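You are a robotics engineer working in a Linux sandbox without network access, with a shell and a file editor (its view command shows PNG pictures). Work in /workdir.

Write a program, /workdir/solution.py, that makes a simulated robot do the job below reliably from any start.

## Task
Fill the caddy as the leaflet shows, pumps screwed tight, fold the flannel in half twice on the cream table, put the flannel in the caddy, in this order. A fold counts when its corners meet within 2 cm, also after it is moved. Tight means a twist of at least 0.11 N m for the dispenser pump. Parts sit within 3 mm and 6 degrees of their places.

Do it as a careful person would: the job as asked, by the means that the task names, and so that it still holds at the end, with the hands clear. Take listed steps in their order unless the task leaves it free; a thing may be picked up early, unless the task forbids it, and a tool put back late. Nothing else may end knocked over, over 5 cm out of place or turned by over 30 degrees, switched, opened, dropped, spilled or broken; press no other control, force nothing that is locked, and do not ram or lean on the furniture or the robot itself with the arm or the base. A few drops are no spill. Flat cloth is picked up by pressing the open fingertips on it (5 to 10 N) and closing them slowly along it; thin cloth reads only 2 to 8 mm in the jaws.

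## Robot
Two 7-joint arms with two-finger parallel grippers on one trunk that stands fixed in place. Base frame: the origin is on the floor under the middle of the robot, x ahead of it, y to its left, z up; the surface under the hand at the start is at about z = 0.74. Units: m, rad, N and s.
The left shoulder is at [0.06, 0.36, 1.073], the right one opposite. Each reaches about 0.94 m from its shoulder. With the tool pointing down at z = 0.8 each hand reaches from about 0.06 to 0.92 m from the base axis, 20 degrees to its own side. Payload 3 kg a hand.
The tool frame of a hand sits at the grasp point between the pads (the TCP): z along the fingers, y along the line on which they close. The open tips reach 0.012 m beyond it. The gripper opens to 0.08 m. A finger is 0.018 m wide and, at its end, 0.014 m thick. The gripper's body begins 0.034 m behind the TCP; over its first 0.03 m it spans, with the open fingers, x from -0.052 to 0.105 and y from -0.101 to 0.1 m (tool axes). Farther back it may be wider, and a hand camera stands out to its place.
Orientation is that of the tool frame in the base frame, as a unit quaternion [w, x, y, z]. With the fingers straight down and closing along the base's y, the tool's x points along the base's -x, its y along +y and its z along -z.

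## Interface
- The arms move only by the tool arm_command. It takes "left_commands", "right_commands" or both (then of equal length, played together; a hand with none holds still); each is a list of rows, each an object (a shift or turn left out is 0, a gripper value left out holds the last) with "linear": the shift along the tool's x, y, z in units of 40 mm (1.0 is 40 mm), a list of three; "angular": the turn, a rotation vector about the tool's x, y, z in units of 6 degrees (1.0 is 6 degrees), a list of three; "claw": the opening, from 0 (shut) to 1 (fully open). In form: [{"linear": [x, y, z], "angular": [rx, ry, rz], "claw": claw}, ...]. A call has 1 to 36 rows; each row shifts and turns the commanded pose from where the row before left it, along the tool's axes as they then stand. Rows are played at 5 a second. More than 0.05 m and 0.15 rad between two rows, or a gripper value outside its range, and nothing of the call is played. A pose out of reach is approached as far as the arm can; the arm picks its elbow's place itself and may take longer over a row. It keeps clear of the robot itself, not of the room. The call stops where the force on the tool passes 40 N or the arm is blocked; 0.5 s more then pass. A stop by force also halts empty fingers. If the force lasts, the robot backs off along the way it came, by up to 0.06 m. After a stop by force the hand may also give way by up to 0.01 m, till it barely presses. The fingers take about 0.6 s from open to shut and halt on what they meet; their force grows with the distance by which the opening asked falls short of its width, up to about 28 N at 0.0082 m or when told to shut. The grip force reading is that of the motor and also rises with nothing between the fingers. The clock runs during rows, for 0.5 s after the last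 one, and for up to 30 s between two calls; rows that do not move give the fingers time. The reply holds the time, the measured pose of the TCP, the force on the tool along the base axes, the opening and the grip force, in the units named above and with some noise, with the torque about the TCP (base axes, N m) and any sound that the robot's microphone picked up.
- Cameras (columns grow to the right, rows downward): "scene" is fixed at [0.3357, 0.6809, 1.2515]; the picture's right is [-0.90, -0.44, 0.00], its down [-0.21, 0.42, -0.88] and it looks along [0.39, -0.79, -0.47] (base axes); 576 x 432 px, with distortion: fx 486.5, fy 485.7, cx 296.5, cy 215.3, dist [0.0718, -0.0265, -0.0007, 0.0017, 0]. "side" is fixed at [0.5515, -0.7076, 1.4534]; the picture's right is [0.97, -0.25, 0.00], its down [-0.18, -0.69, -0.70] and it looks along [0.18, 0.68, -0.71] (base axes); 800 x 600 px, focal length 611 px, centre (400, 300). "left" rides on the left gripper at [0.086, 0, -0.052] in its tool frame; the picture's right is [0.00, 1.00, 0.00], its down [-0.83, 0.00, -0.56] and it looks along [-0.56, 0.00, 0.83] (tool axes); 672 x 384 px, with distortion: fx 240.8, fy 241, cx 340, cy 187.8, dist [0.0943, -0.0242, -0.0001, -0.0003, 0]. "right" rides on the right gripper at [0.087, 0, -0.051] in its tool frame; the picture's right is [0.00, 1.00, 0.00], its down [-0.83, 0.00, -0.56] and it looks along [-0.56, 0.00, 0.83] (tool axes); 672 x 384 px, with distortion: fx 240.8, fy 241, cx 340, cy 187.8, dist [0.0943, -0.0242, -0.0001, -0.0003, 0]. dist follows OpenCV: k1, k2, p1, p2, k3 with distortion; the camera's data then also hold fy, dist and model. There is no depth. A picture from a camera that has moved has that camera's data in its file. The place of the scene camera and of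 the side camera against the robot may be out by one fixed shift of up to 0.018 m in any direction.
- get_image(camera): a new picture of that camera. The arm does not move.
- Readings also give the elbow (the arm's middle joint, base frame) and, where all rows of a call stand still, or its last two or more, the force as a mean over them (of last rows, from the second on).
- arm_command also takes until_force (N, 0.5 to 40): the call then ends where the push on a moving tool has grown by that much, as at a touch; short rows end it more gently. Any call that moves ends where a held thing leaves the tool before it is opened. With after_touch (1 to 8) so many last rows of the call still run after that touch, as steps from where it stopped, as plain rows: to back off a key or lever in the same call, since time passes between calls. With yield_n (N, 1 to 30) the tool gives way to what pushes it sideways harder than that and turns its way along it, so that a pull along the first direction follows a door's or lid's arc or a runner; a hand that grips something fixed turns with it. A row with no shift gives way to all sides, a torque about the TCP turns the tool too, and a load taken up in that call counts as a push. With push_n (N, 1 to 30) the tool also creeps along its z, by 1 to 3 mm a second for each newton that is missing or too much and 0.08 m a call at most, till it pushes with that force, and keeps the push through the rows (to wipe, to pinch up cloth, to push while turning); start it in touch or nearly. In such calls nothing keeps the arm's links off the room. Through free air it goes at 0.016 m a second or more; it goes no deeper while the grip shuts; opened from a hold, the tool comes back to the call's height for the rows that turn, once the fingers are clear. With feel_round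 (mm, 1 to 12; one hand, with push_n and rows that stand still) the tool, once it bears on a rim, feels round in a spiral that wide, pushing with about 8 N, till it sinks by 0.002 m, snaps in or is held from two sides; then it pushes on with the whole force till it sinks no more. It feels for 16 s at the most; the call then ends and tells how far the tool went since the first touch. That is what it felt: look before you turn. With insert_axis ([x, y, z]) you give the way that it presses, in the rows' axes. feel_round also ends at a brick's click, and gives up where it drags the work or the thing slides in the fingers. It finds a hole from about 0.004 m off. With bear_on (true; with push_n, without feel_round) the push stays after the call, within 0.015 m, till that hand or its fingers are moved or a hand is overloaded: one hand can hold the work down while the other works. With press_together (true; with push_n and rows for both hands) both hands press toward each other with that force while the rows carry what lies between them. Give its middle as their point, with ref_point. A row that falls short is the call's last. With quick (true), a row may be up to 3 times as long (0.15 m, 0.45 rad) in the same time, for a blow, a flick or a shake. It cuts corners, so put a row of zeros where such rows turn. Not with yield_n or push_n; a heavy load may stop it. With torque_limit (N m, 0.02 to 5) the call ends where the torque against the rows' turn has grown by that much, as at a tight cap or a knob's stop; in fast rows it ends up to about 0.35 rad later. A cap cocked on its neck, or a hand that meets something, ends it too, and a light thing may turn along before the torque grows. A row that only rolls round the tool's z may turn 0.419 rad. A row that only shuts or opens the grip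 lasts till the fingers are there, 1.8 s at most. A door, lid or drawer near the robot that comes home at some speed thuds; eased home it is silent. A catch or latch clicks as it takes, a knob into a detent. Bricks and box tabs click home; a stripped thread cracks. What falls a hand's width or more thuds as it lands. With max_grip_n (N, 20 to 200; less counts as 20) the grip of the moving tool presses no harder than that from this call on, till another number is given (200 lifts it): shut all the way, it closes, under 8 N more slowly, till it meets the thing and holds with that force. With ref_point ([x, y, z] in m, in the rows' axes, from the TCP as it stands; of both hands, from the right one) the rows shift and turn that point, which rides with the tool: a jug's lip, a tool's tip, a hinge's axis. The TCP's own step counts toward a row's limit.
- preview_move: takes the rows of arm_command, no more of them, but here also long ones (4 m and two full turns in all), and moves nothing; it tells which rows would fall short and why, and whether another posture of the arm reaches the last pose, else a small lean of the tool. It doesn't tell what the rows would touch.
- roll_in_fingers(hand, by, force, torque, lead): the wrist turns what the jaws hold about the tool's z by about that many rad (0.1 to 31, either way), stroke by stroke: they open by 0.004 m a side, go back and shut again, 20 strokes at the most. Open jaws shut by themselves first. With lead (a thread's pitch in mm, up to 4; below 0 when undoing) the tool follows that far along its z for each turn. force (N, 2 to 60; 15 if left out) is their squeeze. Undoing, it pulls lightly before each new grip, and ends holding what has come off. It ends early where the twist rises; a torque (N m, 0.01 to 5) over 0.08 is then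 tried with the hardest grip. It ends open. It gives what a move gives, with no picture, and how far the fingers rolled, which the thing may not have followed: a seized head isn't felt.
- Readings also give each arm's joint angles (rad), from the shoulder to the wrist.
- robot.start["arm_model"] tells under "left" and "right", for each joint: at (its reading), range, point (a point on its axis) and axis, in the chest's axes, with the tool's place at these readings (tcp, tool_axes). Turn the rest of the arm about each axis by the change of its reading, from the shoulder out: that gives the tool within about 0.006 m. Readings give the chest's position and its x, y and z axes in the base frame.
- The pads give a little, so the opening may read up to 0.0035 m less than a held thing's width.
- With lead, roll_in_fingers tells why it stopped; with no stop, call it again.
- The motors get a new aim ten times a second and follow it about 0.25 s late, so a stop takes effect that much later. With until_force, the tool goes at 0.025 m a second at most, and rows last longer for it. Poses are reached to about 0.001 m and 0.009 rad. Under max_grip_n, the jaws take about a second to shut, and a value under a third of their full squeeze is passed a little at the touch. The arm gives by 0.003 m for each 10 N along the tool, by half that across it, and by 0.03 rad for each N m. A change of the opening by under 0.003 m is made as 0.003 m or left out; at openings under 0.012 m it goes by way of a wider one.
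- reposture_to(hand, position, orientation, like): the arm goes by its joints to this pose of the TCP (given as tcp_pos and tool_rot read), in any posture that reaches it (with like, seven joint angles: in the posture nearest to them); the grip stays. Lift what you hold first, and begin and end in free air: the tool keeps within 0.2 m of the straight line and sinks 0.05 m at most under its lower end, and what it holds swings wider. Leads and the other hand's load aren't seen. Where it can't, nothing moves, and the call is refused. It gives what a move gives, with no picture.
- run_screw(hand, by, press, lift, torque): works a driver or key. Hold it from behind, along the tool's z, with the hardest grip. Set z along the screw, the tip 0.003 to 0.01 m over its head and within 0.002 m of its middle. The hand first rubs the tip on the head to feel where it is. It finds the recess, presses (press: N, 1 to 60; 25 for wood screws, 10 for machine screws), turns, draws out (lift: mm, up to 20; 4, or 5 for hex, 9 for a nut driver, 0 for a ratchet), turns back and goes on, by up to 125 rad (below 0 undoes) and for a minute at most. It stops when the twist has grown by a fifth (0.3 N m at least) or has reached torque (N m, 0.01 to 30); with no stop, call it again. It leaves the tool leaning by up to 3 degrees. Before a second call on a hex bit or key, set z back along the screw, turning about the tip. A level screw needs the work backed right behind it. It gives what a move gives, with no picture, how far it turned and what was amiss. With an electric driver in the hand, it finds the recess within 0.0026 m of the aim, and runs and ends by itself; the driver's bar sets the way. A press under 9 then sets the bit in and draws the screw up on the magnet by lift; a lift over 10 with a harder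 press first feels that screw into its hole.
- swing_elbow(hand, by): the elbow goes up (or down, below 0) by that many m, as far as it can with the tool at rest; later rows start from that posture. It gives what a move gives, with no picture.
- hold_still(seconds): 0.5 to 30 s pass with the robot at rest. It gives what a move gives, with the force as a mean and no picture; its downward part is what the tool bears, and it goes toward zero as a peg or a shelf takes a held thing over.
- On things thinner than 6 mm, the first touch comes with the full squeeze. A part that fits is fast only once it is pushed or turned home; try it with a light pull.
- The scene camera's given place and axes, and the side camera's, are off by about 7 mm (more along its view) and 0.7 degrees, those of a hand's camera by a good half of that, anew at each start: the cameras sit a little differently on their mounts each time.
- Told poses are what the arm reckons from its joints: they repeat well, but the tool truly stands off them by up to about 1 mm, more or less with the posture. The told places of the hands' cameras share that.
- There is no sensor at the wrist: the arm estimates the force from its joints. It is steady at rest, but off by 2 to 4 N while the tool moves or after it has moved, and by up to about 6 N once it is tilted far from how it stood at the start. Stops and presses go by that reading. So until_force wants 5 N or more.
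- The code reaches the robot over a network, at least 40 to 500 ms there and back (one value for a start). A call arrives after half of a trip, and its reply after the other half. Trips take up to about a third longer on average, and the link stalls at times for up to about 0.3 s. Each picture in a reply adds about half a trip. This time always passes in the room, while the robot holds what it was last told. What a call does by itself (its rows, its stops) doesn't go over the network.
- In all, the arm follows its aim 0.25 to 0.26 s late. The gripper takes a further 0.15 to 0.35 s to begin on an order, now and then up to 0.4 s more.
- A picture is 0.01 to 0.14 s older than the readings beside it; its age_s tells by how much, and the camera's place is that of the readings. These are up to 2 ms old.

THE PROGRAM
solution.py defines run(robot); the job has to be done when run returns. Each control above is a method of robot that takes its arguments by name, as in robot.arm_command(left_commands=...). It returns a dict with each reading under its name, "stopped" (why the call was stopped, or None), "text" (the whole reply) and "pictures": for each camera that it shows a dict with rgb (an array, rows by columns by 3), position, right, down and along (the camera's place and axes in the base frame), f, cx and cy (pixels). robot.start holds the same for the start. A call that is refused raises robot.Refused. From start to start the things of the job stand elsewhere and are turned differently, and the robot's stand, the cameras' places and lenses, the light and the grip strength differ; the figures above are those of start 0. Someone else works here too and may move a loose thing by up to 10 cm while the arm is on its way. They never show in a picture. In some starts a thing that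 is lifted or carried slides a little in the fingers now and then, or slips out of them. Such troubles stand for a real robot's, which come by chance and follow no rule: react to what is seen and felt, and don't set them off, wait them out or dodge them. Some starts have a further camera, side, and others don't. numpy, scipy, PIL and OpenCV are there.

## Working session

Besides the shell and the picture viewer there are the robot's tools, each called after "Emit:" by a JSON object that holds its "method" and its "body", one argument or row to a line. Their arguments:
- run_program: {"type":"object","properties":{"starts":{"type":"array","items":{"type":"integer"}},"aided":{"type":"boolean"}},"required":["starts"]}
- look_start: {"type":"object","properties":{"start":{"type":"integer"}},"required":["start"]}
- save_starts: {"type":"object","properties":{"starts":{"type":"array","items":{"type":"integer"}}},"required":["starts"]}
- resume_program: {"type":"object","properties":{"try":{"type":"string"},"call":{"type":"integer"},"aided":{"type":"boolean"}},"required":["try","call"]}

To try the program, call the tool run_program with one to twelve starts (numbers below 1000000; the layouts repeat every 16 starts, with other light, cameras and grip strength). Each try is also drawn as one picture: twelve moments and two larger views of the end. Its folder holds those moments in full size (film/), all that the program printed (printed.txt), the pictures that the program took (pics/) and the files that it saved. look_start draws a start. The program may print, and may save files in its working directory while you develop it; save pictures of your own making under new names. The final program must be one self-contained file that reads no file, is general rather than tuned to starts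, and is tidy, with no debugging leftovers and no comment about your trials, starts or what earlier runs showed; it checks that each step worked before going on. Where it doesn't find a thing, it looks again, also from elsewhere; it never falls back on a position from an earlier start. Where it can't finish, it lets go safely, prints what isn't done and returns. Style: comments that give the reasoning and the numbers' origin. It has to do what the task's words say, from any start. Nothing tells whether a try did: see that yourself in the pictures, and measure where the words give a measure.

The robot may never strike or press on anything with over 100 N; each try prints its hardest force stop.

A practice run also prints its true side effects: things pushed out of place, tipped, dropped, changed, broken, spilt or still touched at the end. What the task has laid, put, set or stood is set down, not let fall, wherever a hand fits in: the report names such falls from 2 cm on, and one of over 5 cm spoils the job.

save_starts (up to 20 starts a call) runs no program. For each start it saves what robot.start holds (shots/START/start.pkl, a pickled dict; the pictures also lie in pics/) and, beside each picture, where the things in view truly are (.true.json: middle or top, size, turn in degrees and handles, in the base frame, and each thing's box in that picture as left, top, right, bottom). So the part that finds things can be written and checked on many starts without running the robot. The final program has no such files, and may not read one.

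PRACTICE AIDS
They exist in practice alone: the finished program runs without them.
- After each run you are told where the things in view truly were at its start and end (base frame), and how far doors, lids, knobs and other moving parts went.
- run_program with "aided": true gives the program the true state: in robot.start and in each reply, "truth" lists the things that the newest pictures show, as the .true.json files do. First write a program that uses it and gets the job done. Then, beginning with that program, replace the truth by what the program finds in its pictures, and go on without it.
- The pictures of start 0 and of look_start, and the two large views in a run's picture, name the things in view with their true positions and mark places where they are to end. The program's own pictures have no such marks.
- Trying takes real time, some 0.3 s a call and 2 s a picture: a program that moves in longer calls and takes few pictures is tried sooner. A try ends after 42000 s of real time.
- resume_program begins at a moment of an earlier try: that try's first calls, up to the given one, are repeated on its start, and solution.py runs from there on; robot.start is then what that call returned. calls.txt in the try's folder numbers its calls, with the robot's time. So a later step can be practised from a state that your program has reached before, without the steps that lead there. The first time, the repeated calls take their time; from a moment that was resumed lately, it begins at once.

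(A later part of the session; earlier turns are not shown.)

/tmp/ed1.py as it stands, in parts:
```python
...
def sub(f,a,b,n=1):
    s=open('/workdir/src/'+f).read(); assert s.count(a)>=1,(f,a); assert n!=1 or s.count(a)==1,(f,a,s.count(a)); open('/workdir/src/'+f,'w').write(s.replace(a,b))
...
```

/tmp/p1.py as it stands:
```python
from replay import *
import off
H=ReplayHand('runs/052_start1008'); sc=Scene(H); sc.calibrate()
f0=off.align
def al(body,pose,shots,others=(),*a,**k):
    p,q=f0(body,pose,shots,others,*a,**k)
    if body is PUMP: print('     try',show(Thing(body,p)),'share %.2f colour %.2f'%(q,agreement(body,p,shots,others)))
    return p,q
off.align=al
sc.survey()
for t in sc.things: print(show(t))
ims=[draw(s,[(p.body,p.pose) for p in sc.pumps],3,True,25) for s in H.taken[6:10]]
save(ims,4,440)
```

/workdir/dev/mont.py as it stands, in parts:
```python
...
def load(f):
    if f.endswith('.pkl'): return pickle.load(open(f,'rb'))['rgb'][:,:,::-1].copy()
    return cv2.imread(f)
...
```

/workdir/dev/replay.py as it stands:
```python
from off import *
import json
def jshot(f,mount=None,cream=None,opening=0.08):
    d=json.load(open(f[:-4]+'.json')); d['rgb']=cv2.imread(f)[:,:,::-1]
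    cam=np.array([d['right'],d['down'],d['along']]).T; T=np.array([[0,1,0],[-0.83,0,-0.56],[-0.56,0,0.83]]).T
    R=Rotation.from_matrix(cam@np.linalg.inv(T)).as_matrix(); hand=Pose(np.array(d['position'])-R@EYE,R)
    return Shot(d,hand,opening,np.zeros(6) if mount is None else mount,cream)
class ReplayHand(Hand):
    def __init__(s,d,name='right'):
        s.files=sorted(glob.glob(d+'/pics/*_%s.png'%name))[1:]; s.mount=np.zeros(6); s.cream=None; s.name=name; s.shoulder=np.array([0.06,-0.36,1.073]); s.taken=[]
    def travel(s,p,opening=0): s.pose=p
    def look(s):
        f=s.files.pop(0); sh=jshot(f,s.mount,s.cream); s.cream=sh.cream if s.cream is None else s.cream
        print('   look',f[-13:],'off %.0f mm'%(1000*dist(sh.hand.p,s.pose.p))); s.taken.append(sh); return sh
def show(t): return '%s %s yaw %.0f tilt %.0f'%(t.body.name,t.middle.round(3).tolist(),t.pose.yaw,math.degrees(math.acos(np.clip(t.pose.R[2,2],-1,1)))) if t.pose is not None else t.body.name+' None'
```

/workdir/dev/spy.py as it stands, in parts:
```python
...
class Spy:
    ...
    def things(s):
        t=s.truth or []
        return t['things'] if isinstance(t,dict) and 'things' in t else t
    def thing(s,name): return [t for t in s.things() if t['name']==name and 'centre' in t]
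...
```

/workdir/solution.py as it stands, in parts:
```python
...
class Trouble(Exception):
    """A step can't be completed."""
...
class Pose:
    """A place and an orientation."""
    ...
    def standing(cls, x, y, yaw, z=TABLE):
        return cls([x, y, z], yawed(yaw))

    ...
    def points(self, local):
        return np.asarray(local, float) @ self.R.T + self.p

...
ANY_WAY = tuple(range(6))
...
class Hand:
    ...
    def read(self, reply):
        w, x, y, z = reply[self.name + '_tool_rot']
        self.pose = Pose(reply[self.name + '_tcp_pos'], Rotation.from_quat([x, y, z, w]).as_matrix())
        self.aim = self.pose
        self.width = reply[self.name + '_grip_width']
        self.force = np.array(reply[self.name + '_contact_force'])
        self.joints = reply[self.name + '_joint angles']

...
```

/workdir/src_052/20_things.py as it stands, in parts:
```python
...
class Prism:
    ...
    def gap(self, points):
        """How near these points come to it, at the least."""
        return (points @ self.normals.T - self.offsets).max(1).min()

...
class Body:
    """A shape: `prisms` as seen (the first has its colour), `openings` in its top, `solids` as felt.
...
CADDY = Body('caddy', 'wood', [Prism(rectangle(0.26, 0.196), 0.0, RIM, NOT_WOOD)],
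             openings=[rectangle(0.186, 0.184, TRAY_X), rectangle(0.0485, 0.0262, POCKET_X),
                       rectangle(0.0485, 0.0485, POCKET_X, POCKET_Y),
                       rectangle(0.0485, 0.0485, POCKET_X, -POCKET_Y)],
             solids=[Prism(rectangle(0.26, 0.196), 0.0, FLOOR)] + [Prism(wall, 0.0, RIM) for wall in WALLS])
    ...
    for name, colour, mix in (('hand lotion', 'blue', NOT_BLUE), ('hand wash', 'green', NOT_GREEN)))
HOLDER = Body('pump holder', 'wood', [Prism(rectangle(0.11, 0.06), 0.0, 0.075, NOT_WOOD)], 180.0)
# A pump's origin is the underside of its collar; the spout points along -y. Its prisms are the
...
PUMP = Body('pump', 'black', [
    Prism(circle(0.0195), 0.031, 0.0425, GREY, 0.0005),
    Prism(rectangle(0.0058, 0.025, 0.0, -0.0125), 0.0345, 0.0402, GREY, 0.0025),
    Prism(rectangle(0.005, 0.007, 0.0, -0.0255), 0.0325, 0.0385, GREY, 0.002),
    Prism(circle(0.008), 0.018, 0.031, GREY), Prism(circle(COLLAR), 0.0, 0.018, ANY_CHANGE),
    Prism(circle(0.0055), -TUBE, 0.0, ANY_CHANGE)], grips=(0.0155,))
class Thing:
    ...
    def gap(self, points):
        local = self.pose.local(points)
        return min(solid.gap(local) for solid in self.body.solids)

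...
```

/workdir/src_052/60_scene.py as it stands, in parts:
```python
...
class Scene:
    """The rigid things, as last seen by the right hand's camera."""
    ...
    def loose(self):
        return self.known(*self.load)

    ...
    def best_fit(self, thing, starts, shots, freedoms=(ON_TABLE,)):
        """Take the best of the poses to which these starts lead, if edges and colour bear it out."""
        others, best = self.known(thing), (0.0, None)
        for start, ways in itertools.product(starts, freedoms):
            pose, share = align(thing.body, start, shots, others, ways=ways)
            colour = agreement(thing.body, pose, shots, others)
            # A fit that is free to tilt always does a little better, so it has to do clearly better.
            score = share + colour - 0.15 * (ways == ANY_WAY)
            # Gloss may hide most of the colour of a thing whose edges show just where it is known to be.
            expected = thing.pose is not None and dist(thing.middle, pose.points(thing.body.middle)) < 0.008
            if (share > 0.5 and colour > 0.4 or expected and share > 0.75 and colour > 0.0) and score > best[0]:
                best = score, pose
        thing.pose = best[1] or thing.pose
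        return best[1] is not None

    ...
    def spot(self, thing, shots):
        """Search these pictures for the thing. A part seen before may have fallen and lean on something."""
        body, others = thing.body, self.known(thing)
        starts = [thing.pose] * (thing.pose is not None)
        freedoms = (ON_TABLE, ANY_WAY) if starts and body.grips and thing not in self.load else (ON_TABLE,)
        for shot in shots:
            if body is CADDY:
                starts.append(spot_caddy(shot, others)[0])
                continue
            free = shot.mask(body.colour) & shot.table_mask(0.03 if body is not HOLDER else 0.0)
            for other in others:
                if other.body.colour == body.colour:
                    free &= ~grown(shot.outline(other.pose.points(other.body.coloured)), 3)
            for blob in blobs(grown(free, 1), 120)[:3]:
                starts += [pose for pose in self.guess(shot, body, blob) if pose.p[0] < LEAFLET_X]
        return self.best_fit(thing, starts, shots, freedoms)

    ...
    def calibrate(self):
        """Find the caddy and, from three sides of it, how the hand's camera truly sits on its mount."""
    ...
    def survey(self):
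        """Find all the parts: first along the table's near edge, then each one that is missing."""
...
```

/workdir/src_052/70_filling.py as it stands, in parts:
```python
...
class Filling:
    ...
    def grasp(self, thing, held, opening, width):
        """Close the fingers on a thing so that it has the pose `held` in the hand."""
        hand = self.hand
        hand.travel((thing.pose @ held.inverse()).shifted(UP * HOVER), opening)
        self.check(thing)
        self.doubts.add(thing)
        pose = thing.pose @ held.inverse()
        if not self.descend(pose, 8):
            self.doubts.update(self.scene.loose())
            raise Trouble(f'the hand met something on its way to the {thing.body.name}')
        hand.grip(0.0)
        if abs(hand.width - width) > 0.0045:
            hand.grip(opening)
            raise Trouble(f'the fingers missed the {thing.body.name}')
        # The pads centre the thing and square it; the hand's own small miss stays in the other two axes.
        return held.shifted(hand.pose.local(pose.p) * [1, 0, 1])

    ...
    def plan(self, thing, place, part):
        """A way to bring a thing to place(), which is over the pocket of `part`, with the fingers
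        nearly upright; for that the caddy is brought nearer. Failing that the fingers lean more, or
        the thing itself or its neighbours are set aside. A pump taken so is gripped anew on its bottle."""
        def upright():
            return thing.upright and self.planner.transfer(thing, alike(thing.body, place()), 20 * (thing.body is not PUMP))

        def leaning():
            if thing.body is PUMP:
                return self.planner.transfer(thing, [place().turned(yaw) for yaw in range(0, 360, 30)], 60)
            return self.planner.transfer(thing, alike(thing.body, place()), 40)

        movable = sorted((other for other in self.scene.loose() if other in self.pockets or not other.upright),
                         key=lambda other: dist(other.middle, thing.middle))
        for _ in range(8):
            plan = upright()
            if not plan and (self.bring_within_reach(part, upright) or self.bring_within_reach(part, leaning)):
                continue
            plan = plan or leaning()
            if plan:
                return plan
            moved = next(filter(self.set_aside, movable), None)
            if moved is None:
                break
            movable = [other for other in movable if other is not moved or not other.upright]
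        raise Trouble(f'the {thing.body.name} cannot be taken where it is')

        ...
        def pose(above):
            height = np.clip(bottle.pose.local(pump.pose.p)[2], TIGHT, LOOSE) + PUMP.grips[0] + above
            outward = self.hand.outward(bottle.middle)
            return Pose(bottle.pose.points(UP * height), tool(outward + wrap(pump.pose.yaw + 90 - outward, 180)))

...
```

```bash
cd /workdir; time ./py /tmp/p1.py; cat dev/sim.py; cat /tmp/ed1.py; cat runs/052_start1008/printed.txt | head -30
```

```text
   look 006_right.png off 1 mm
   look 009_right.png off 1 mm
   look 011_right.png off 1 mm
   look 014_right.png off 1 mm
   look 016_right.png off 0 mm
   look 019_right.png off 1 mm
     try pump [0.693, -0.536, 0.755] yaw -131 tilt 90 share 0.29 colour 0.36
     try pump [0.715, -0.566, 0.755] yaw 78 tilt 90 share 0.46 colour 0.86
     try pump [0.649, -0.388, 0.852] yaw -82 tilt 0 share 0.79 colour 0.99
     try pump [0.631, -0.348, 0.878] yaw -105 tilt 0 share 0.44 colour 0.89
     try pump [0.651, 0.132, 0.852] yaw -116 tilt 0 share 0.21 colour -0.39
     try pump [0.636, 0.104, 0.878] yaw -112 tilt 0 share 0.17 colour -0.47
     try pump [0.661, -0.405, 0.755] yaw -49 tilt 90 share 0.42 colour 0.20
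     try pump [0.669, -0.388, 0.755] yaw 151 tilt 90 share 0.37 colour 0.02
     try pump [0.618, -0.283, 0.852] yaw -120 tilt 0 share 0.46 colour 0.04
     try pump [0.608, -0.262, 0.878] yaw -135 tilt 0 share 0.43 colour 0.11
     try pump [0.729, 0.202, 0.755] yaw -143 tilt 90 share 0.36 colour 0.87
     try pump [0.737, 0.196, 0.755] yaw -13 tilt 90 share 0.38 colour 0.81
     try pump [0.69, 0.058, 0.852] yaw -123 tilt 0 share 0.13 colour -0.38
     try pump [0.672, 0.016, 0.878] yaw -148 tilt 0 share 0.09 colour -0.42
     try pump [0.636, -0.14, 0.755] yaw -26 tilt 90 share 0.22 colour 0.78
     try pump [0.646, -0.123, 0.755] yaw 176 tilt 90 share 0.24 colour 0.34
     try pump [0.613, -0.158, 0.852] yaw 114 tilt 0 share 0.24 colour 0.12
     try pump [0.611, -0.164, 0.878] yaw 110 tilt 0 share 0.28 colour -0.10
     try pump [0.693, -0.536, 0.755] yaw -131 tilt 90 share 0.29 colour 0.36
     try pump [0.715, -0.566, 0.755] yaw 78 tilt 90 share 0.46 colour 0.86
     try pump [0.649, -0.388, 0.852] yaw -82 tilt 0 share 0.79 colour 0.99
     try pump [0.631, -0.348, 0.878] yaw -105 tilt 0 share 0.44 colour 0.89
     try pump [0.651, 0.132, 0.852] yaw -116 tilt 0 share 0.21 colour -0.39
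     try pump [0.636, 0.104, 0.878] yaw -112 tilt 0 share 0.17 colour -0.47
     try pump [0.661, -0.405, 0.755] yaw -49 tilt 90 share 0.42 colour 0.20
     try pump [0.669, -0.388, 0.755] yaw 151 tilt 90 share 0.37 colour 0.02
     try pump [0.618, -0.283, 0.852] yaw -120 tilt 0 share 0.46 colour 0.04
     try pump [0.608, -0.262, 0.878] yaw -135 tilt 0 share 0.43 colour 0.11
     try pump [0.729, 0.202, 0.755] yaw -143 tilt 90 share 0.36 colour 0.87
     try pump [0.737, 0.196, 0.755] yaw -13 tilt 90 share 0.38 colour 0.81
     try pump [0.69, 0.058, 0.852] yaw -123 tilt 0 share 0.13 colour -0.38
     try pump [0.672, 0.016, 0.878] yaw -148 tilt 0 share 0.09 colour -0.42
     try pump [0.636, -0.14, 0.755] yaw -26 tilt 90 share 0.22 colour 0.78
     try pump [0.646, -0.123, 0.755] yaw 176 tilt 90 share 0.24 colour 0.34
     try pump [0.613, -0.158, 0.852] yaw 114 tilt 0 share 0.24 colour 0.12
     try pump [0.611, -0.164, 0.878] yaw 110 tilt 0 share 0.28 colour -0.10
   look 022_right.png off 1 mm
   look 024_right.png off 1 mm
     try pump [0.687, -0.473, 0.755] yaw -116 tilt 90 share 0.18 colour 0.59
     try pump [0.704, -0.482, 0.755] yaw 92 tilt 90 share 0.34 colour 0.74
     try pump [0.648, -0.382, 0.852] yaw -76 tilt 0 share 0.53 colour 0.87
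     try pump [0.612, -0.355, 0.878] yaw 68 tilt 0 share 0.37 colour 0.39
     try pump [0.656, -0.376, 0.755] yaw -2 tilt 90 share 0.44 colour 0.01
     try pump [0.657, -0.358, 0.755] yaw 164 tilt 90 share 0.31 colour 0.30
     try pump [0.604, -0.312, 0.852] yaw 91 tilt 0 share 0.19 colour 0.12
     try pump [0.586, -0.292, 0.878] yaw 39 tilt 0 share 0.25 colour 0.12
     try pump [0.645, -0.131, 0.755] yaw 7 tilt 90 share 0.27 colour 0.64
     try pump [0.618, -0.137, 0.755] yaw -21 tilt 90 share 0.24 colour 0.14
     try pump [0.697, -0.486, 0.755] yaw 7 tilt 90 share 0.33 colour 0.99
     try pump [0.689, -0.482, 0.755] yaw 93 tilt 90 share 0.25 colour 0.69
     try pump [0.648, -0.446, 0.852] yaw -88 tilt 0 share 0.57 colour 0.89
     try pump [0.634, -0.435, 0.878] yaw -86 tilt 0 share 0.30 colour 0.23
     try pump [0.648, -0.386, 0.852] yaw 101 tilt 0 share 0.62 colour 0.46
     try pump [0.633, -0.383, 0.878] yaw 87 tilt 0 share 0.59 colour 0.72
     try pump [0.592, -0.273, 0.852] yaw -51 tilt 0 share 0.21 colour 0.05
     try pump [0.576, -0.297, 0.878] yaw 132 tilt 0 share 0.23 colour 0.26
     try pump [0.687, -0.473, 0.755] yaw -116 tilt 90 share 0.18 colour 0.59
     try pump [0.704, -0.482, 0.755] yaw 92 tilt 90 share 0.34 colour 0.74
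     try pump [0.648, -0.382, 0.852] yaw -76 tilt 0 share 0.53 colour 0.87
     try pump [0.612, -0.355, 0.878] yaw 68 tilt 0 share 0.37 colour 0.39
     try pump [0.656, -0.376, 0.755] yaw -2 tilt 90 share 0.44 colour 0.01
     try pump [0.657, -0.358, 0.755] yaw 164 tilt 90 share 0.31 colour 0.30
     try pump [0.604, -0.312, 0.852] yaw 91 tilt 0 share 0.19 colour 0.12
     try pump [0.586, -0.292, 0.878] yaw 39 tilt 0 share 0.25 colour 0.12
     try pump [0.645, -0.131, 0.755] yaw 7 tilt 90 share 0.27 colour 0.64
     try pump [0.618, -0.137, 0.755] yaw -21 tilt 90 share 0.24 colour 0.14
     try pump [0.697, -0.486, 0.755] yaw 7 tilt 90 share 0.33 colour 0.99
     try pump [0.689, -0.482, 0.755] yaw 93 tilt 90 share 0.25 colour 0.69
     try pump [0.648, -0.446, 0.852] yaw -88 tilt 0 share 0.57 colour 0.89
     try pump [0.634, -0.435, 0.878] yaw -86 tilt 0 share 0.30 colour 0.23
     try pump [0.648, -0.386, 0.852] yaw 101 tilt 0 share 0.62 colour 0.46
     try pump [0.633, -0.383, 0.878] yaw 87 tilt 0 share 0.59 colour 0.72
     try pump [0.592, -0.273, 0.852] yaw -51 tilt 0 share 0.21 colour 0.05
     try pump [0.576, -0.297, 0.878] yaw 132 tilt 0 share 0.23 colour 0.26
   look 027_right.png off 1 mm
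   look 029_right.png off 1 mm
     try pump [0.704, -0.401, 0.755] yaw 29 tilt 90 share 0.78 colour 0.00
     try pump [0.711, -0.376, 0.755] yaw 174 tilt 90 share 0.36 colour 0.00
     try pump [0.648, -0.386, 0.852] yaw 119 tilt 0 share 0.70 colour 0.65
     try pump [0.627, -0.38, 0.878] yaw 95 tilt 0 share 0.43 colour 0.52
     try pump [0.693, -0.49, 0.755] yaw 10 tilt 90 share 0.00 colour -0.12
     try pump [0.691, -0.49, 0.755] yaw 81 tilt 90 share 0.19 colour -0.06
     try pump [0.648, -0.446, 0.852] yaw -90 tilt 0 share 0.89 colour 0.98
     try pump [0.633, -0.434, 0.878] yaw -92 tilt 0 share 0.43 colour 0.38
     try pump [0.65, -0.353, 0.755] yaw -34 tilt 90 share 0.55 colour 0.88
     try pump [0.657, -0.343, 0.755] yaw 179 tilt 90 share 0.55 colour 0.84
     try pump [0.62, -0.351, 0.852] yaw 118 tilt 0 share 0.41 colour 0.30
     try pump [0.605, -0.355, 0.878] yaw 47 tilt 0 share 0.34 colour 0.14
     try pump [0.626, -0.376, 0.852] yaw 46 tilt 0 share 0.38 colour 0.73
     try pump [0.63, -0.404, 0.878] yaw -94 tilt 0 share 0.39 colour 0.47
     try pump [0.654, -0.462, 0.878] yaw -115 tilt 0 share 0.12 colour -0.31
     try pump [0.588, -0.307, 0.852] yaw -63 tilt 0 share 0.28 colour -0.12
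     try pump [0.579, -0.336, 0.878] yaw -57 tilt 0 share 0.17 colour -0.23
     try pump [0.704, -0.401, 0.755] yaw 29 tilt 90 share 0.78 colour 0.00
     try pump [0.692, -0.377, 0.755] yaw -170 tilt 90 share 0.00 colour 0.00
     try pump [0.648, -0.386, 0.852] yaw 119 tilt 0 share 0.70 colour 0.65
     try pump [0.627, -0.38, 0.878] yaw 95 tilt 0 share 0.43 colour 0.52
     try pump [0.65, -0.353, 0.755] yaw -34 tilt 90 share 0.55 colour 0.88
     try pump [0.657, -0.343, 0.755] yaw 179 tilt 90 share 0.55 colour 0.84
     try pump [0.62, -0.351, 0.852] yaw 118 tilt 0 share 0.41 colour 0.30
     try pump [0.605, -0.355, 0.878] yaw 47 tilt 0 share 0.34 colour 0.14
     try pump [0.626, -0.376, 0.852] yaw 46 tilt 0 share 0.38 colour 0.73
     try pump [0.63, -0.404, 0.878] yaw -94 tilt 0 share 0.39 colour 0.47
     try pump [0.588, -0.307, 0.852] yaw -63 tilt 0 share 0.28 colour -0.12
     try pump [0.579, -0.336, 0.878] yaw -57 tilt 0 share 0.17 colour -0.23
     try pump [0.718, 0.209, 0.755] yaw -149 tilt 90 share 0.51 colour 0.87
     try pump [0.729, 0.202, 0.755] yaw 23 tilt 90 share 0.47 colour 0.80
caddy [0.822, -0.261, 0.755] yaw -95 tilt 0
soap [0.634, -0.119, 0.771] yaw -4 tilt 0
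hand wash [0.597, -0.214, 0.782] yaw -0 tilt 0
hand lotion [0.651, -0.313, 0.782] yaw 4 tilt 0
pump holder [0.648, -0.418, 0.778] yaw 90 tilt 0
pump [0.648, -0.446, 0.852] yaw -90 tilt 0
pump [0.65, -0.353, 0.755] yaw -34 tilt 90
# kinematic stub with perfect perception, for the rigid steps: tests planning, reach and collisions
import sys,pickle,json,glob,time,os,io,contextlib
from off import *
import off; off.ROLL=19
def layout(k):
    if k<16:
        T={}
        for f in glob.glob(f'/workdir/shots/{k}/pics/*.true.json'):
            d=json.load(open(f)); d=d['things'] if isinstance(d,dict) else d
            T.update({t['name']:t for t in d if 'centre' in t})
        T.setdefault('pump holder',dict(centre=[0.65,-0.45],yaw=-100))
        return [Pose.standing(*T[n]['centre'][:2],T[n]['yaw']) for n in('caddy','soap bar','hand wash bottle','hand lotion bottle','pump holder')]
    r=np.random.RandomState(k); U=r.uniform
    while True:
        P=[Pose.standing(U(.79,.855),U(-.35,-.17),U(-120,-60)),Pose.standing(U(.595,.73),U(-.23,0),U(-33,33)),Pose.standing(U(.595,.73),U(-.225,-.1),U(-122,-58)),Pose.standing(U(.6,.68),U(-.33,-.275),U(-122,-53)),Pose.standing(U(.6,.725),U(-.505,-.39),U(-122,-60))]
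        W=[Thing(b,p) for b,p in zip((CADDY,SOAP,WASH,LOTION,HOLDER),P)]
        if all(max(a.gap(b.pose.points(b.body.skin)),b.gap(a.pose.points(a.body.skin)))>0.012 for a,b in itertools.combinations(W,2)): return P
class Stub:
    class Refused(Exception): pass
    def __init__(s,k):
        s.start=pickle.load(open(f'/workdir/shots/{k%16}/start.pkl','rb')); s.s={a:b for a,b in s.start.items() if a!='pictures'}; s.notes=[]; s.low=(1,None); s.w=0.0
    def arm_command(s,**kw):
        for h in('left','right'):
            rows=kw.get(h+'_commands')
            if not rows: continue
            q=s.s[h+'_tool_rot']; R=Rotation.from_quat(list(q[1:])+[q[0]]).as_matrix(); p=np.array(s.s[h+'_tcp_pos']); hand=getattr(s.A,h)
            for r in rows:
                l=np.array(r['linear'])*.04; a=np.radians(np.array(r['angular'])*6); assert np.linalg.norm(l)<=.05 and np.linalg.norm(a)<=.15
                p=p+R@l; R=R@rotation(a); P=Pose(p,R)
                if 'claw' in r: s.s[h+'_grip_width']=r['claw']*.08 if r['claw']>0 else s.w
                if hand.stretch(P)>0.70 or not -116<hand.twist(P)*(1 if h=='right' else -1)<175: s.notes.append(('FAR',p.round(3),round(hand.stretch(P),3),round(hand.twist(P))))
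                if h=='right' and s.sc.caddy.pose is not None and not s.sliding:
                    ro=s.sc.room(P.points(gripper(round(s.s[h+'_grip_width'],3))),*([s.F.carried[0]] if s.F.carried else s.skip))
                    if ro<s.low[0]: s.low=(ro,p.round(3))
            q=Rotation.from_matrix(R).as_quat(); s.s[h+'_tool_rot']=[q[3],*q[:3]]; s.s[h+'_tcp_pos']=p; n=len(rows)
        s.s['time']+=n*.2+.8
        return dict(s.s)
    def roll_in_fingers(s,**k): s.s['right_grip_width']=0.048; return {**s.s,'fingers rolled':18.8,'stopped':'the twist at the wrist rose'}
Hand.look=lambda s:None
Scene.confirm=lambda s,t,sh:True
Scene.missing=lambda s,sh:[]
Scene.locate=lambda s,t:None
Filling.refit_in_hand=lambda s,sh,any_way:None
Filling.seen_down=lambda s,p,b:(s.hand.travel(s.hand.overhead(s.hand.pose)),True)[1]
def one(k,prep=None):
    st=Stub(k); A=st.A=Arms(st); sc=st.sc=Scene(A.right); F=st.F=Filling(A,sc); st.skip=[]; st.sliding=False; out=[]
    for t,p in zip(sc.things,layout(k)): t.pose=p
    for t,x in zip(sc.pumps,(-0.03,0.03)): t.pose=sc.holder.pose@Pose.standing(x,0,0,0.075)
    sc.home=sc.caddy.pose; sc.heaps=[Thing(Body('f','pink',[Prism(rectangle(0.2,0.22),0,0.04)]),Pose.standing(0.77,0.28,0))]
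    g=F.grasp
    def grasp(t,held,op,w):
        st.w=w; st.skip=[t]; r=g(t,held,op,w); st.sliding=t is sc.caddy; P=A.right.pose
        if not st.sliding: out.append('%s %d/%d'%(t.body.name[-4:],tilt_of(P),A.right.twist(P)))
        return r
    F.grasp=grasp; sl=F.slide
    sa=F.set_aside
    def aside(t):
        r=sa(t); out.append('ASIDE' if r else 'noaside'); return r
    F.set_aside=aside
    pd=F.planner.drag
    def drag(t):
        r=pd(t)
        if r:
            sh=r[1].p-r[0].p; out.append('DRAG(%d,%d)'%tuple(sh[:2]*1000)); rec=F.recover
            def once(): t.pose=t.pose.shifted(sh); F.recover=rec; rec()
            F.recover=once; st.skip=[t]; st.w=0.0
        return r
    F.planner.drag=drag
    def slide(*goals):
        a=sc.caddy.pose; r=sl(*goals); st.sliding=False; st.skip=[]; b=sc.caddy.pose
        out.append('SLIDE(%d,%d,%d)'%(*((b.xy-a.xy)*1000),b.yaw-a.yaw))
        return r
    sd=F.straddle
    def straddle(p,b): out.append('STRADDLE'); st.skip=[p]; return sd(p,b)
    F.straddle=straddle
    F.slide=slide; t0=time.time()
    if prep: prep(sc)
    try:
        F.put_in(sc.soap)
        first=os.environ.get('LF') and F.planner.transfer(sc.lotion,alike(LOTION,F.pocket(sc.lotion)),int(os.environ['LF']))
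        for part in (sc.lotion,sc.wash) if first else (sc.wash,sc.lotion): F.put_in(part)
        for b in (sc.lotion,sc.wash):
            try: F.fit_pump(b)
            except Trouble as e: out.append('RE'); F.recover(); F.fit_pump(b)
        if os.environ.get('SHORT'): raise Trouble('ok')
        F.make_room(); out.append('ROOM %.3f'%max(F.pocket(b).p[1] for b in F.pockets)); sc.heaps=[Thing(Body('f','pink',[Prism(rectangle(0.145,0.15),0,0.04)]),Pose.standing(0.715,0.07,0))]
        F.put_back(); out.append('near %.3f tray %.3f'%(F.pocket(sc.wash).p[1],dist(sc.caddy.pose.points([TRAY_X,0,0])[:2],A.right.shoulder[:2]))); out.append('off %d,%d,%d'%(*((sc.caddy.pose.xy-sc.home.xy)*1000),sc.caddy.pose.yaw-sc.home.yaw))
    except Trouble as e: out.append('FAIL '+str(e))
    print(k,*out,'low %.1f'%(st.low[0]*1000),st.notes[:1],'t%d cpu%d'%(st.s['time'],time.time()-t0),flush=True)
if __name__=='__main__':
    for k in eval(sys.argv[1]): one(k)
import re
def sub(f,a,b,n=1):
    s=open('/workdir/src/'+f).read(); assert s.count(a)>=1,(f,a); assert n!=1 or s.count(a)==1,(f,a,s.count(a)); open('/workdir/src/'+f,'w').write(s.replace(a,b))
def cut(f,a,b,new):
    s=open('/workdir/src/'+f).read(); i=s.index(a); j=s.index(b,i) if b else len(s); open('/workdir/src/'+f,'w').write(s[:i]+new+s[j:])
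Trying again: the pump cannot be taken where it is
Trying again: the pump cannot be taken where it is
Trying again: the pump cannot be taken where it is
Trying again: the pump cannot be taken where it is
Trying again: the pump cannot be taken where it is
Trying again: the pump cannot be taken where it is
Stopped: the pump cannot be taken where it is. Not done: screw a pump onto the hand wash; make room beside the caddy; fold the flannel twice; slide the caddy back; lay the flannel in the caddy; see it lie neatly there
real	0m13.847s
user	0m13.899s
sys	0m0.141s
```

```bash
cd /workdir; cat src/30_pictures.py; cat runs/052_start1001/printed.txt; python3 - <<'E'
import json,glob
import numpy as np
for k in range(0,16):
    fs=glob.glob('shots/%d/pics/*.true.json'%k) or glob.glob('shots/%d/*.true.json'%k)
    if not fs: continue
    d=json.load(open(sorted(fs)[0]))
    if k==0: print(json.dumps(d)[:2500])
E
```

```text
# ---------------------------------------------------------------------------------------------
# Pictures
# ---------------------------------------------------------------------------------------------
# Colours are judged against the cream table in the same picture, which takes out exposure and
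# colour cast: (log red/green, log blue/green) gives a hue (from, to) and a least strength.
HUES = {'wood': (-85, -25, 0.18), 'pink': (-12, 70, 0.11), 'purple': (36, 88, 0.16),
        'blue': (94, 150, 0.15), 'green': (165, 245, 0.09)}
# Where things may be: the table top inside its wooden rim (x from, x to, y from, y to).
TOP = (0.578, 1.25, -0.648, 0.608)
FRONT = 0.555   # the x of that rim's rounded front edge


def blobs(mask, least):
    """The connected parts of a mask with at least so many pixels, largest first."""
    _, labels, stats, _ = cv2.connectedComponentsWithStats(mask.astype(np.uint8), connectivity=4)
    order = 1 + np.argsort(-stats[1:, cv2.CC_STAT_AREA])
    return [labels == k for k in order if stats[k, cv2.CC_STAT_AREA] >= least]


def grown(mask, pixels):
    size = 2 * abs(pixels) + 1
    disc = cv2.getStructuringElement(cv2.MORPH_ELLIPSE, (size, size))
    return (cv2.dilate if pixels > 0 else cv2.erode)(mask.astype(np.uint8), disc) > 0


def pick(image, uv):
    return image[np.round(uv[:, 1]).astype(int), np.round(uv[:, 0]).astype(int)]


def sample(image, uv):
    uv = np.clip(uv, -10.0, 2000.0).astype(np.float32)
    flat = uv.reshape(-1, 1, 2) if uv.ndim == 2 else uv
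    values = cv2.remap(image, flat[..., 0], flat[..., 1], cv2.INTER_LINEAR)
    return values.reshape(uv.shape[:-1] + image.shape[2:])


class Shot:
    """A hand camera's picture. `mount` is that camera's offset from its told place (see nudged)."""

    def __init__(self, picture, hand, opening, mount, cream=None):
        self.rgb = np.asarray(picture['rgb'])[..., :3].astype(np.float32)
        self.size = self.rgb.shape[:2]
        axes = np.array([picture['right'], picture['down'], picture['along']], float).T
        self.told = Pose(picture['position'], Rotation.from_matrix(axes).as_matrix())
        self.focal = np.array([picture['f'], picture.get('fy', picture['f'])], float)
        self.centre = np.array([picture['cx'], picture['cy']], float)
        self.dist = np.array(picture.get('dist', np.zeros(5)), float)
        self.hand, self.opening = hand, opening
        self.remount(mount)
        self.fingers = self.finger_mask()
        self.judge_colours(cream)

    def remount(self, mount):
        self.camera = self.told.nudged(np.asarray(mount, float))

    def project(self, points, camera=None):
        c = (camera or self.camera).local(points)
        # Points far outside the view are kept outside: the lens's polynomial would fold them back.
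        depth = np.maximum(c[..., 2], 0.4 * np.hypot(c[..., 0], c[..., 1]) + 1e-6)
        x, y = c[..., 0] / depth, c[..., 1] / depth
        k1, k2, p1, p2, k3 = self.dist
        r2 = np.minimum(x * x + y * y, 3.0)
        g = 1 + r2 * (k1 + r2 * (k2 + r2 * k3))
        return np.stack([x * g + 2 * p1 * x * y + p2 * (r2 + 2 * x * x),
                         y * g + p1 * (r2 + 2 * y * y) + 2 * p2 * x * y], -1) * self.focal + self.centre

    def on_level(self, uv, z):
        """Where the sight lines through these pixels meet the height z."""
        matrix = np.array([[self.focal[0], 0, self.centre[0]], [0, self.focal[1], self.centre[1]], [0, 0, 1]])
        flat = cv2.undistortPoints(np.asarray(uv, float).reshape(-1, 1, 2), matrix, self.dist)[:, 0]
        rays = np.c_[flat, np.ones(len(flat))] @ self.camera.R.T
        along = (z - self.camera.p[2]) / np.minimum(rays[:, 2], -1e-3)
        return (self.camera.p + rays * along[:, None]).reshape(np.shape(uv)[:-1] + (3,))

    def inside(self, uv, margin=2):
        return ((uv >= margin) & (uv < np.array(self.size[::-1]) - 1 - margin)).all(-1)

    def outline(self, points):
        """The mask of the convex body with these corners."""
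        points = np.asarray(points, float)
        if len(points) <= 8:
            # Midpoints too, since the lens bends long edges.
            points = ((points[:, None] + points[None]) / 2).reshape(-1, 3)
        mask = np.zeros(self.size, np.uint8)
        hull = cv2.convexHull(np.round(self.project(points) * 16).astype(np.int32))
        cv2.fillConvexPoly(mask, hull, 1, shift=4)
        return mask > 0

    def finger_mask(self):
        """Pads and the links behind them, which splay outward."""
        mask = np.zeros(self.size, bool)
        for side in (-1, 1):
            y = self.opening / 2
            pad = box_corners([-0.009, y + 0.001, -0.012], [0.009, y + 0.015, 0.012])
            link = np.vstack([box_corners([-0.009, y + 0.005, -0.012], [0.009, y + 0.016, 0.008]),
                              box_corners([-0.012, y + 0.006, -0.045], [0.014, y + 0.03, -0.03])])
            for part in (pad, link):
                mask |= self.outline(self.hand.points(part * [1, side, 1]))
        return grown(mask, 3)

    def judge_colours(self, earlier):
        xs, ys = np.meshgrid(np.arange(0.59, 1.0, 0.006), np.arange(TOP[2], TOP[3], 0.006))
        uv = self.project(np.stack([xs, ys, 0 * xs + TABLE], -1).reshape(-1, 3))
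        uv = uv[self.inside(uv)].astype(int)
        uv = uv[~self.fingers[uv[:, 1], uv[:, 0]]]
        seen = self.rgb[uv[:, 1], uv[:, 0]] if len(uv) > 50 else self.rgb.reshape(-1, 3)
        self.glare = (seen[:, 1] > 250).mean()      # the share of the table that is burnt out
        if earlier is not None:
            # A camera keeps its colour cast, so an earlier picture tells which tints can be table.
            like = np.ptp(np.log((seen + 4) / (earlier + 4)), axis=1) < 0.11
            seen = seen[like] if like.sum() > 30 else seen
        # In this mix the table is lighter than bottles, wood and even the sheen of the flannel.
        mix = seen @ [-0.5, 1.0, 0.0]
        low, high = np.percentile(mix, [75, 97])
        cream = np.median(seen[(mix >= low) & (mix <= high)], axis=0)
        # Where the table is burnt out, only its dimmer parts show its true tint.
        dimmer = seen[(mix > 0.7 * high) & (seen.max(1) < 250)]
        self.cream = cream = np.median(dimmer, axis=0) if cream.max() >= 250 and len(dimmer) > 15 else cream
        self.tone = self.rgb / cream
        # Blue is the last to burn out; a lighter pixel is judged against the table as it looks when that light.
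        smooth = cv2.GaussianBlur(self.rgb, (0, 0), 0.8)
        table = cream * np.maximum(smooth[..., 2:] / cream[2], 1.0)
        logs = np.log((smooth + 4) / (np.minimum(table, 255.0) + 4))
        red, blue = logs[..., 0] - logs[..., 1], logs[..., 2] - logs[..., 1]
        light, strength, hue = logs[..., 1], np.hypot(red, blue), np.degrees(np.arctan2(blue, red))
        # Where the table would be well past burning out, the flannel keeps less than half of its tint.
        boost = {'pink': np.where(table[..., 1] > 275, 2.5, 1.0)}
        self.masks = {colour: ((hue - start) % 360 < end - start) & (strength * boost.get(colour, 1.0) > least)
                      for colour, (start, end, least) in HUES.items()}
        self.masks.update(black=(light < -1.25) & (strength < 0.28), cream=(light > -0.3) & (strength < 0.08))

    def mask(self, colour):
        return self.masks[colour] & ~self.fingers

    def table_mask(self, margin=0.0):
        """The pixels that look at the table top, or at most `margin` past its edge."""
        rows, columns = np.mgrid[0:self.size[0]:4, 0:self.size[1]:4]
        ground = self.on_level(np.stack([columns + 1.5, rows + 1.5], -1), TABLE)
        within = ((ground[..., :2] + margin > TOP[::2]) & (ground[..., :2] - margin < TOP[1::2])).all(-1)
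        return cv2.resize(within.astype(np.uint8), self.size[::-1], interpolation=cv2.INTER_NEAREST) > 0

    def from_above(self, image, low, high, z, cell):
        """The picture redrawn as a map of the level z: rows run along x, columns along y."""
        xs, ys = np.meshgrid(np.arange(low[0], high[0], cell), np.arange(low[1], high[1], cell), indexing='ij')
        return sample(image.astype(np.float32), self.project(np.stack([xs, ys, 0 * xs + z], -1)))


Trying again: the hand wash slipped out of the fingers
Trying again: the hand wash slipped out of the fingers
Trying again: the hand wash slipped out of the fingers
Trying again: the hand wash is not where it was
{"time_s": 0.0, "things": [{"name": "caddy", "centre": [0.823, -0.261, 0.755], "size": [0.26, 0.196, 0.03], "yaw": -95.0, "tilt": 0, "foot_top_z": [0.74, 0.77], "box": [-21, 130, 162, 256]}, {"name": "hand wash bottle", "centre": [0.597, -0.214, 0.789], "size": [0.046, 0.046, 0.098], "yaw": -89.0, "tilt": 0, "foot_top_z": [0.74, 0.838], "box": [-20, 19, -7, 43]}, {"name": "hand lotion bottle", "centre": [0.65, -0.313, 0.789], "size": [0.046, 0.046, 0.098], "yaw": -86.0, "tilt": 0, "foot_top_z": [0.74, 0.838]}, {"name": "soap bar", "centre": [0.634, -0.119, 0.771], "size": [0.046, 0.024, 0.062], "yaw": -3.0, "tilt": 0, "foot_top_z": [0.74, 0.802], "box": [-10, 32, 91, 92]}, {"name": "dispenser pump", "centre": [0.641, -0.386, 0.805], "size": [0.032, 0.046, 0.105], "yaw": -90.0, "tilt": 0, "foot_top_z": [0.753, 0.858]}, {"name": "dispenser pump", "centre": [0.641, -0.446, 0.805], "size": [0.032, 0.046, 0.105], "yaw": -90.0, "tilt": 0, "foot_top_z": [0.753, 0.858]}, {"name": "flannel", "centre": [0.765, 0.273, 0.761], "corners": [[0.864, 0.297, 0.744], [0.692, 0.39, 0.743], [0.717, 0.223, 0.758], [0.808, 0.173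, 0.743]], "top_z": 0.798, "own_corners": [[0.864, 0.297, 0.744], [0.808, 0.173, 0.743], [0.818, 0.22, 0.769], [0.692, 0.39, 0.743]], "lies_open": 0.31, "box": [333, 108, 502, 215]}, {"name": "cream table", "top": [0.915, -0.02, 0.74], "size": [1.28, 0.7], "yaw": -90.0}, {"name": "caddy", "top": [0.82, -0.292, 0.746], "size": [0.186, 0.184], "yaw": -95.0}, {"name": "pump holder", "centre": [0.648, -0.416, 0.777], "size": [0.11, 0.06, 0.075], "yaw": -90.0, "tilt": 0, "foot_top_z": [0.74, 0.815]}]}
```

```bash
cd /workdir; python3 - <<'E'
exec(open('/tmp/ed1.py').read())
sub('60_scene.py',"""            # A fit that is free to tilt always does a little better, so it has to do clearly better.
            score = share + colour - 0.15 * (ways == ANY_WAY)
""","""            # A fit that is free to tilt always does a little better, so it has to do clearly better.
            # One that reaches into another thing is likelier to be that thing's shadow.
            clashes = any(other.gap(pose.points(thing.body.core)) < -0.003 for other in others)
            score = share + colour - 0.15 * (ways == ANY_WAY) - 0.5 * clashes
""")
sub('60_scene.py',"""        for shot in shots:
            if body is CADDY:
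""","""        if body is PUMP and self.holder.pose is not None:
            # A black pump's blob may run into the shadows behind it, so the holder's holes are tried anyway.
            starts += [self.holder.pose @ Pose.standing(x, 0.0, yaw, HOLDER.size[2])
                       for x in (-HOLE_X, HOLE_X) for yaw in (0, 180)]
        for shot in shots:
            if body is CADDY:
""")
sub('20_things.py',"""HOLDER = Body(""","""HOLE_X = 0.03     # the holder has a hole for a pump so far to either side of its middle
HOLDER = Body(""")
sub('70_filling.py',"""        raise Trouble(f'the {thing.body.name} cannot be taken where it is')""","""        self.doubts.update(self.scene.loose())
        raise Trouble(f'the {thing.body.name} cannot be taken where it is')""")
E
cat src/[0-9]*.py > solution.py; cat dev/off.py | head -20; ./py /tmp/p1.py | tail -22
cat > /tmp/p2.py <<'E'
from replay import *
import sys,io,contextlib
for k in eval(sys.argv[1]):
    H=ReplayHand('runs/052_start%d'%k); sc=Scene(H)
    with contextlib.redirect_stdout(io.StringIO()) as b:
        try: sc.calibrate(); sc.survey()
        except Exception as e: print('ERR',e)
    offs=[l for l in b.getvalue().split('\n') if 'ERR' in l or ('off' in l and float(l.split()[-2])>5)]
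    print(k,offs[:2],*[show(t) for t in sc.things[4:]],sep=' | ',flush=True)
E
/tmp/both.sh 1000 1012 /tmp/p2.py
```

```text
import sys,glob,pickle,os,time; sys.path.insert(0,'/workdir/dev')
for f in sorted(glob.glob('/workdir/src/[0-9]*.py')): exec(compile(open(f).read(),f,'exec'))
from mont import mont
np.set_printoptions(precision=2,suppress=True,linewidth=200)
def load(f,mount=np.zeros(6)):
    d=pickle.load(open(f,'rb')); r=d['readings']; h=d['cam']; q=r[h+'_tool_rot']
    s=Shot(d,Pose(r[h+'_tcp_pos'],Rotation.from_quat(list(q[1:])+[q[0]]).as_matrix()),r[h+'_grip_width'],mount); s.raw=d; return s
def runs(n): return sorted(glob.glob(f'/workdir/runs/{n}_start*'),key=lambda d:int(d.split('start')[1]))
def bgr(s): return s.rgb[:,:,::-1].astype(np.uint8).copy()
COL={'wood':(0,128,255),'pink':(180,105,255),'purple':(160,0,128),'blue':(255,0,0),'green':(0,200,0),'black':(0,0,0),'cream':(255,255,255)}
def seg(s):
    im=np.full(s.size+(3,),128,np.uint8)
    for k,c in COL.items(): im[s.mask(k)]=c
    im[s.fingers]=bgr(s)[s.fingers]; return im
def save(ims,cols,w,labels=None): cv2.imwrite('/workdir/v/a.png',mont(ims,cols,w,labels))
MOUNTS=pickle.load(open('/workdir/dev/mounts.pkl','rb')) if os.path.exists('/workdir/dev/mounts.pkl') else {}
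def cload(f):
    k=int(f.split('_start')[1].split('/')[0]); s=load(f)
    if k in MOUNTS: s.remount(MOUNTS[k][s.raw['cam']])
    return s
     try pump [0.648, -0.386, 0.852] yaw -93 tilt 0 share 0.80 colour 0.96
     try pump [0.704, -0.401, 0.755] yaw 29 tilt 90 share 0.78 colour 0.00
     try pump [0.692, -0.377, 0.755] yaw -170 tilt 90 share 0.00 colour 0.00
     try pump [0.648, -0.386, 0.852] yaw 119 tilt 0 share 0.70 colour 0.65
     try pump [0.627, -0.38, 0.878] yaw 95 tilt 0 share 0.43 colour 0.52
     try pump [0.65, -0.353, 0.755] yaw -34 tilt 90 share 0.55 colour 0.88
     try pump [0.657, -0.343, 0.755] yaw 179 tilt 90 share 0.55 colour 0.84
     try pump [0.62, -0.351, 0.852] yaw 118 tilt 0 share 0.41 colour 0.30
     try pump [0.605, -0.355, 0.878] yaw 47 tilt 0 share 0.34 colour 0.14
     try pump [0.626, -0.376, 0.852] yaw 46 tilt 0 share 0.38 colour 0.73
     try pump [0.63, -0.404, 0.878] yaw -94 tilt 0 share 0.39 colour 0.47
     try pump [0.588, -0.307, 0.852] yaw -63 tilt 0 share 0.28 colour -0.12
     try pump [0.579, -0.336, 0.878] yaw -57 tilt 0 share 0.17 colour -0.23
     try pump [0.718, 0.209, 0.755] yaw -149 tilt 90 share 0.51 colour 0.87
     try pump [0.729, 0.202, 0.755] yaw 23 tilt 90 share 0.47 colour 0.80
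caddy [0.822, -0.261, 0.755] yaw -95 tilt 0
soap [0.634, -0.119, 0.771] yaw -4 tilt 0
hand wash [0.597, -0.214, 0.782] yaw -0 tilt 0
hand lotion [0.651, -0.313, 0.782] yaw 4 tilt 0
pump holder [0.648, -0.418, 0.778] yaw 90 tilt 0
pump [0.648, -0.446, 0.852] yaw -90 tilt 0
pump [0.648, -0.386, 0.852] yaw -93 tilt 0
1000 | [] | pump holder [0.662, -0.48, 0.777] yaw 90 tilt 0 | pump [0.678, -0.303, 0.755] yaw -8 tilt 90 | pump [0.662, -0.45, 0.852] yaw -89 tilt 0
1001 | [] | pump holder [0.634, -0.393, 0.777] yaw 90 tilt 0 | pump [0.636, -0.363, 0.852] yaw -89 tilt 0 | pump [0.636, -0.423, 0.852] yaw -89 tilt 0
1002 | [] | pump holder [0.624, -0.435, 0.778] yaw 77 tilt 0 | pump [0.631, -0.407, 0.852] yaw -103 tilt 0 | pump [0.618, -0.464, 0.852] yaw -103 tilt 0
1003 | [] | pump holder [0.655, -0.468, 0.778] yaw 89 tilt 0 | pump [0.655, -0.498, 0.852] yaw -89 tilt 0 | pump [0.655, -0.438, 0.852] yaw -90 tilt 0
1004 | [] | pump holder [0.708, -0.495, 0.777] yaw 115 tilt 0 | pump [0.721, -0.523, 0.852] yaw -56 tilt 0 | pump [0.696, -0.468, 0.852] yaw -61 tilt 0
1005 | [] | pump holder [0.651, -0.422, 0.778] yaw 108 tilt 0 | pump [0.661, -0.45, 0.852] yaw -69 tilt 0 | pump [0.642, -0.392, 0.852] yaw -71 tilt 0
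1006 | [] | pump holder [0.608, -0.413, 0.778] yaw 87 tilt 0 | pump [0.606, -0.441, 0.852] yaw -92 tilt 0 | pump [0.61, -0.382, 0.852] yaw -94 tilt 0
1007 | [] | pump holder [0.661, -0.411, 0.778] yaw 107 tilt 0 | pump [0.67, -0.439, 0.852] yaw -71 tilt 0 | pump [0.653, -0.381, 0.852] yaw -73 tilt 0
1008 | [] | pump holder [0.648, -0.418, 0.778] yaw 90 tilt 0 | pump [0.648, -0.446, 0.852] yaw -90 tilt 0 | pump [0.648, -0.386, 0.852] yaw -93 tilt 0
1009 | [] | pump holder [0.63, -0.433, 0.778] yaw 79 tilt 0 | pump [0.638, -0.404, 0.852] yaw -102 tilt 0 | pump [0.625, -0.462, 0.852] yaw -100 tilt 0
1010 | [] | pump holder [0.652, -0.473, 0.778] yaw 69 tilt 0 | pump [0.642, -0.501, 0.852] yaw -112 tilt 0 | pump [0.663, -0.445, 0.852] yaw -114 tilt 0
1011 | [] | pump holder [0.664, -0.48, 0.778] yaw 58 tilt 0 | pump [0.649, -0.506, 0.852] yaw -122 tilt 0 | pump [0.681, -0.454, 0.852] yaw -126 tilt 0
```

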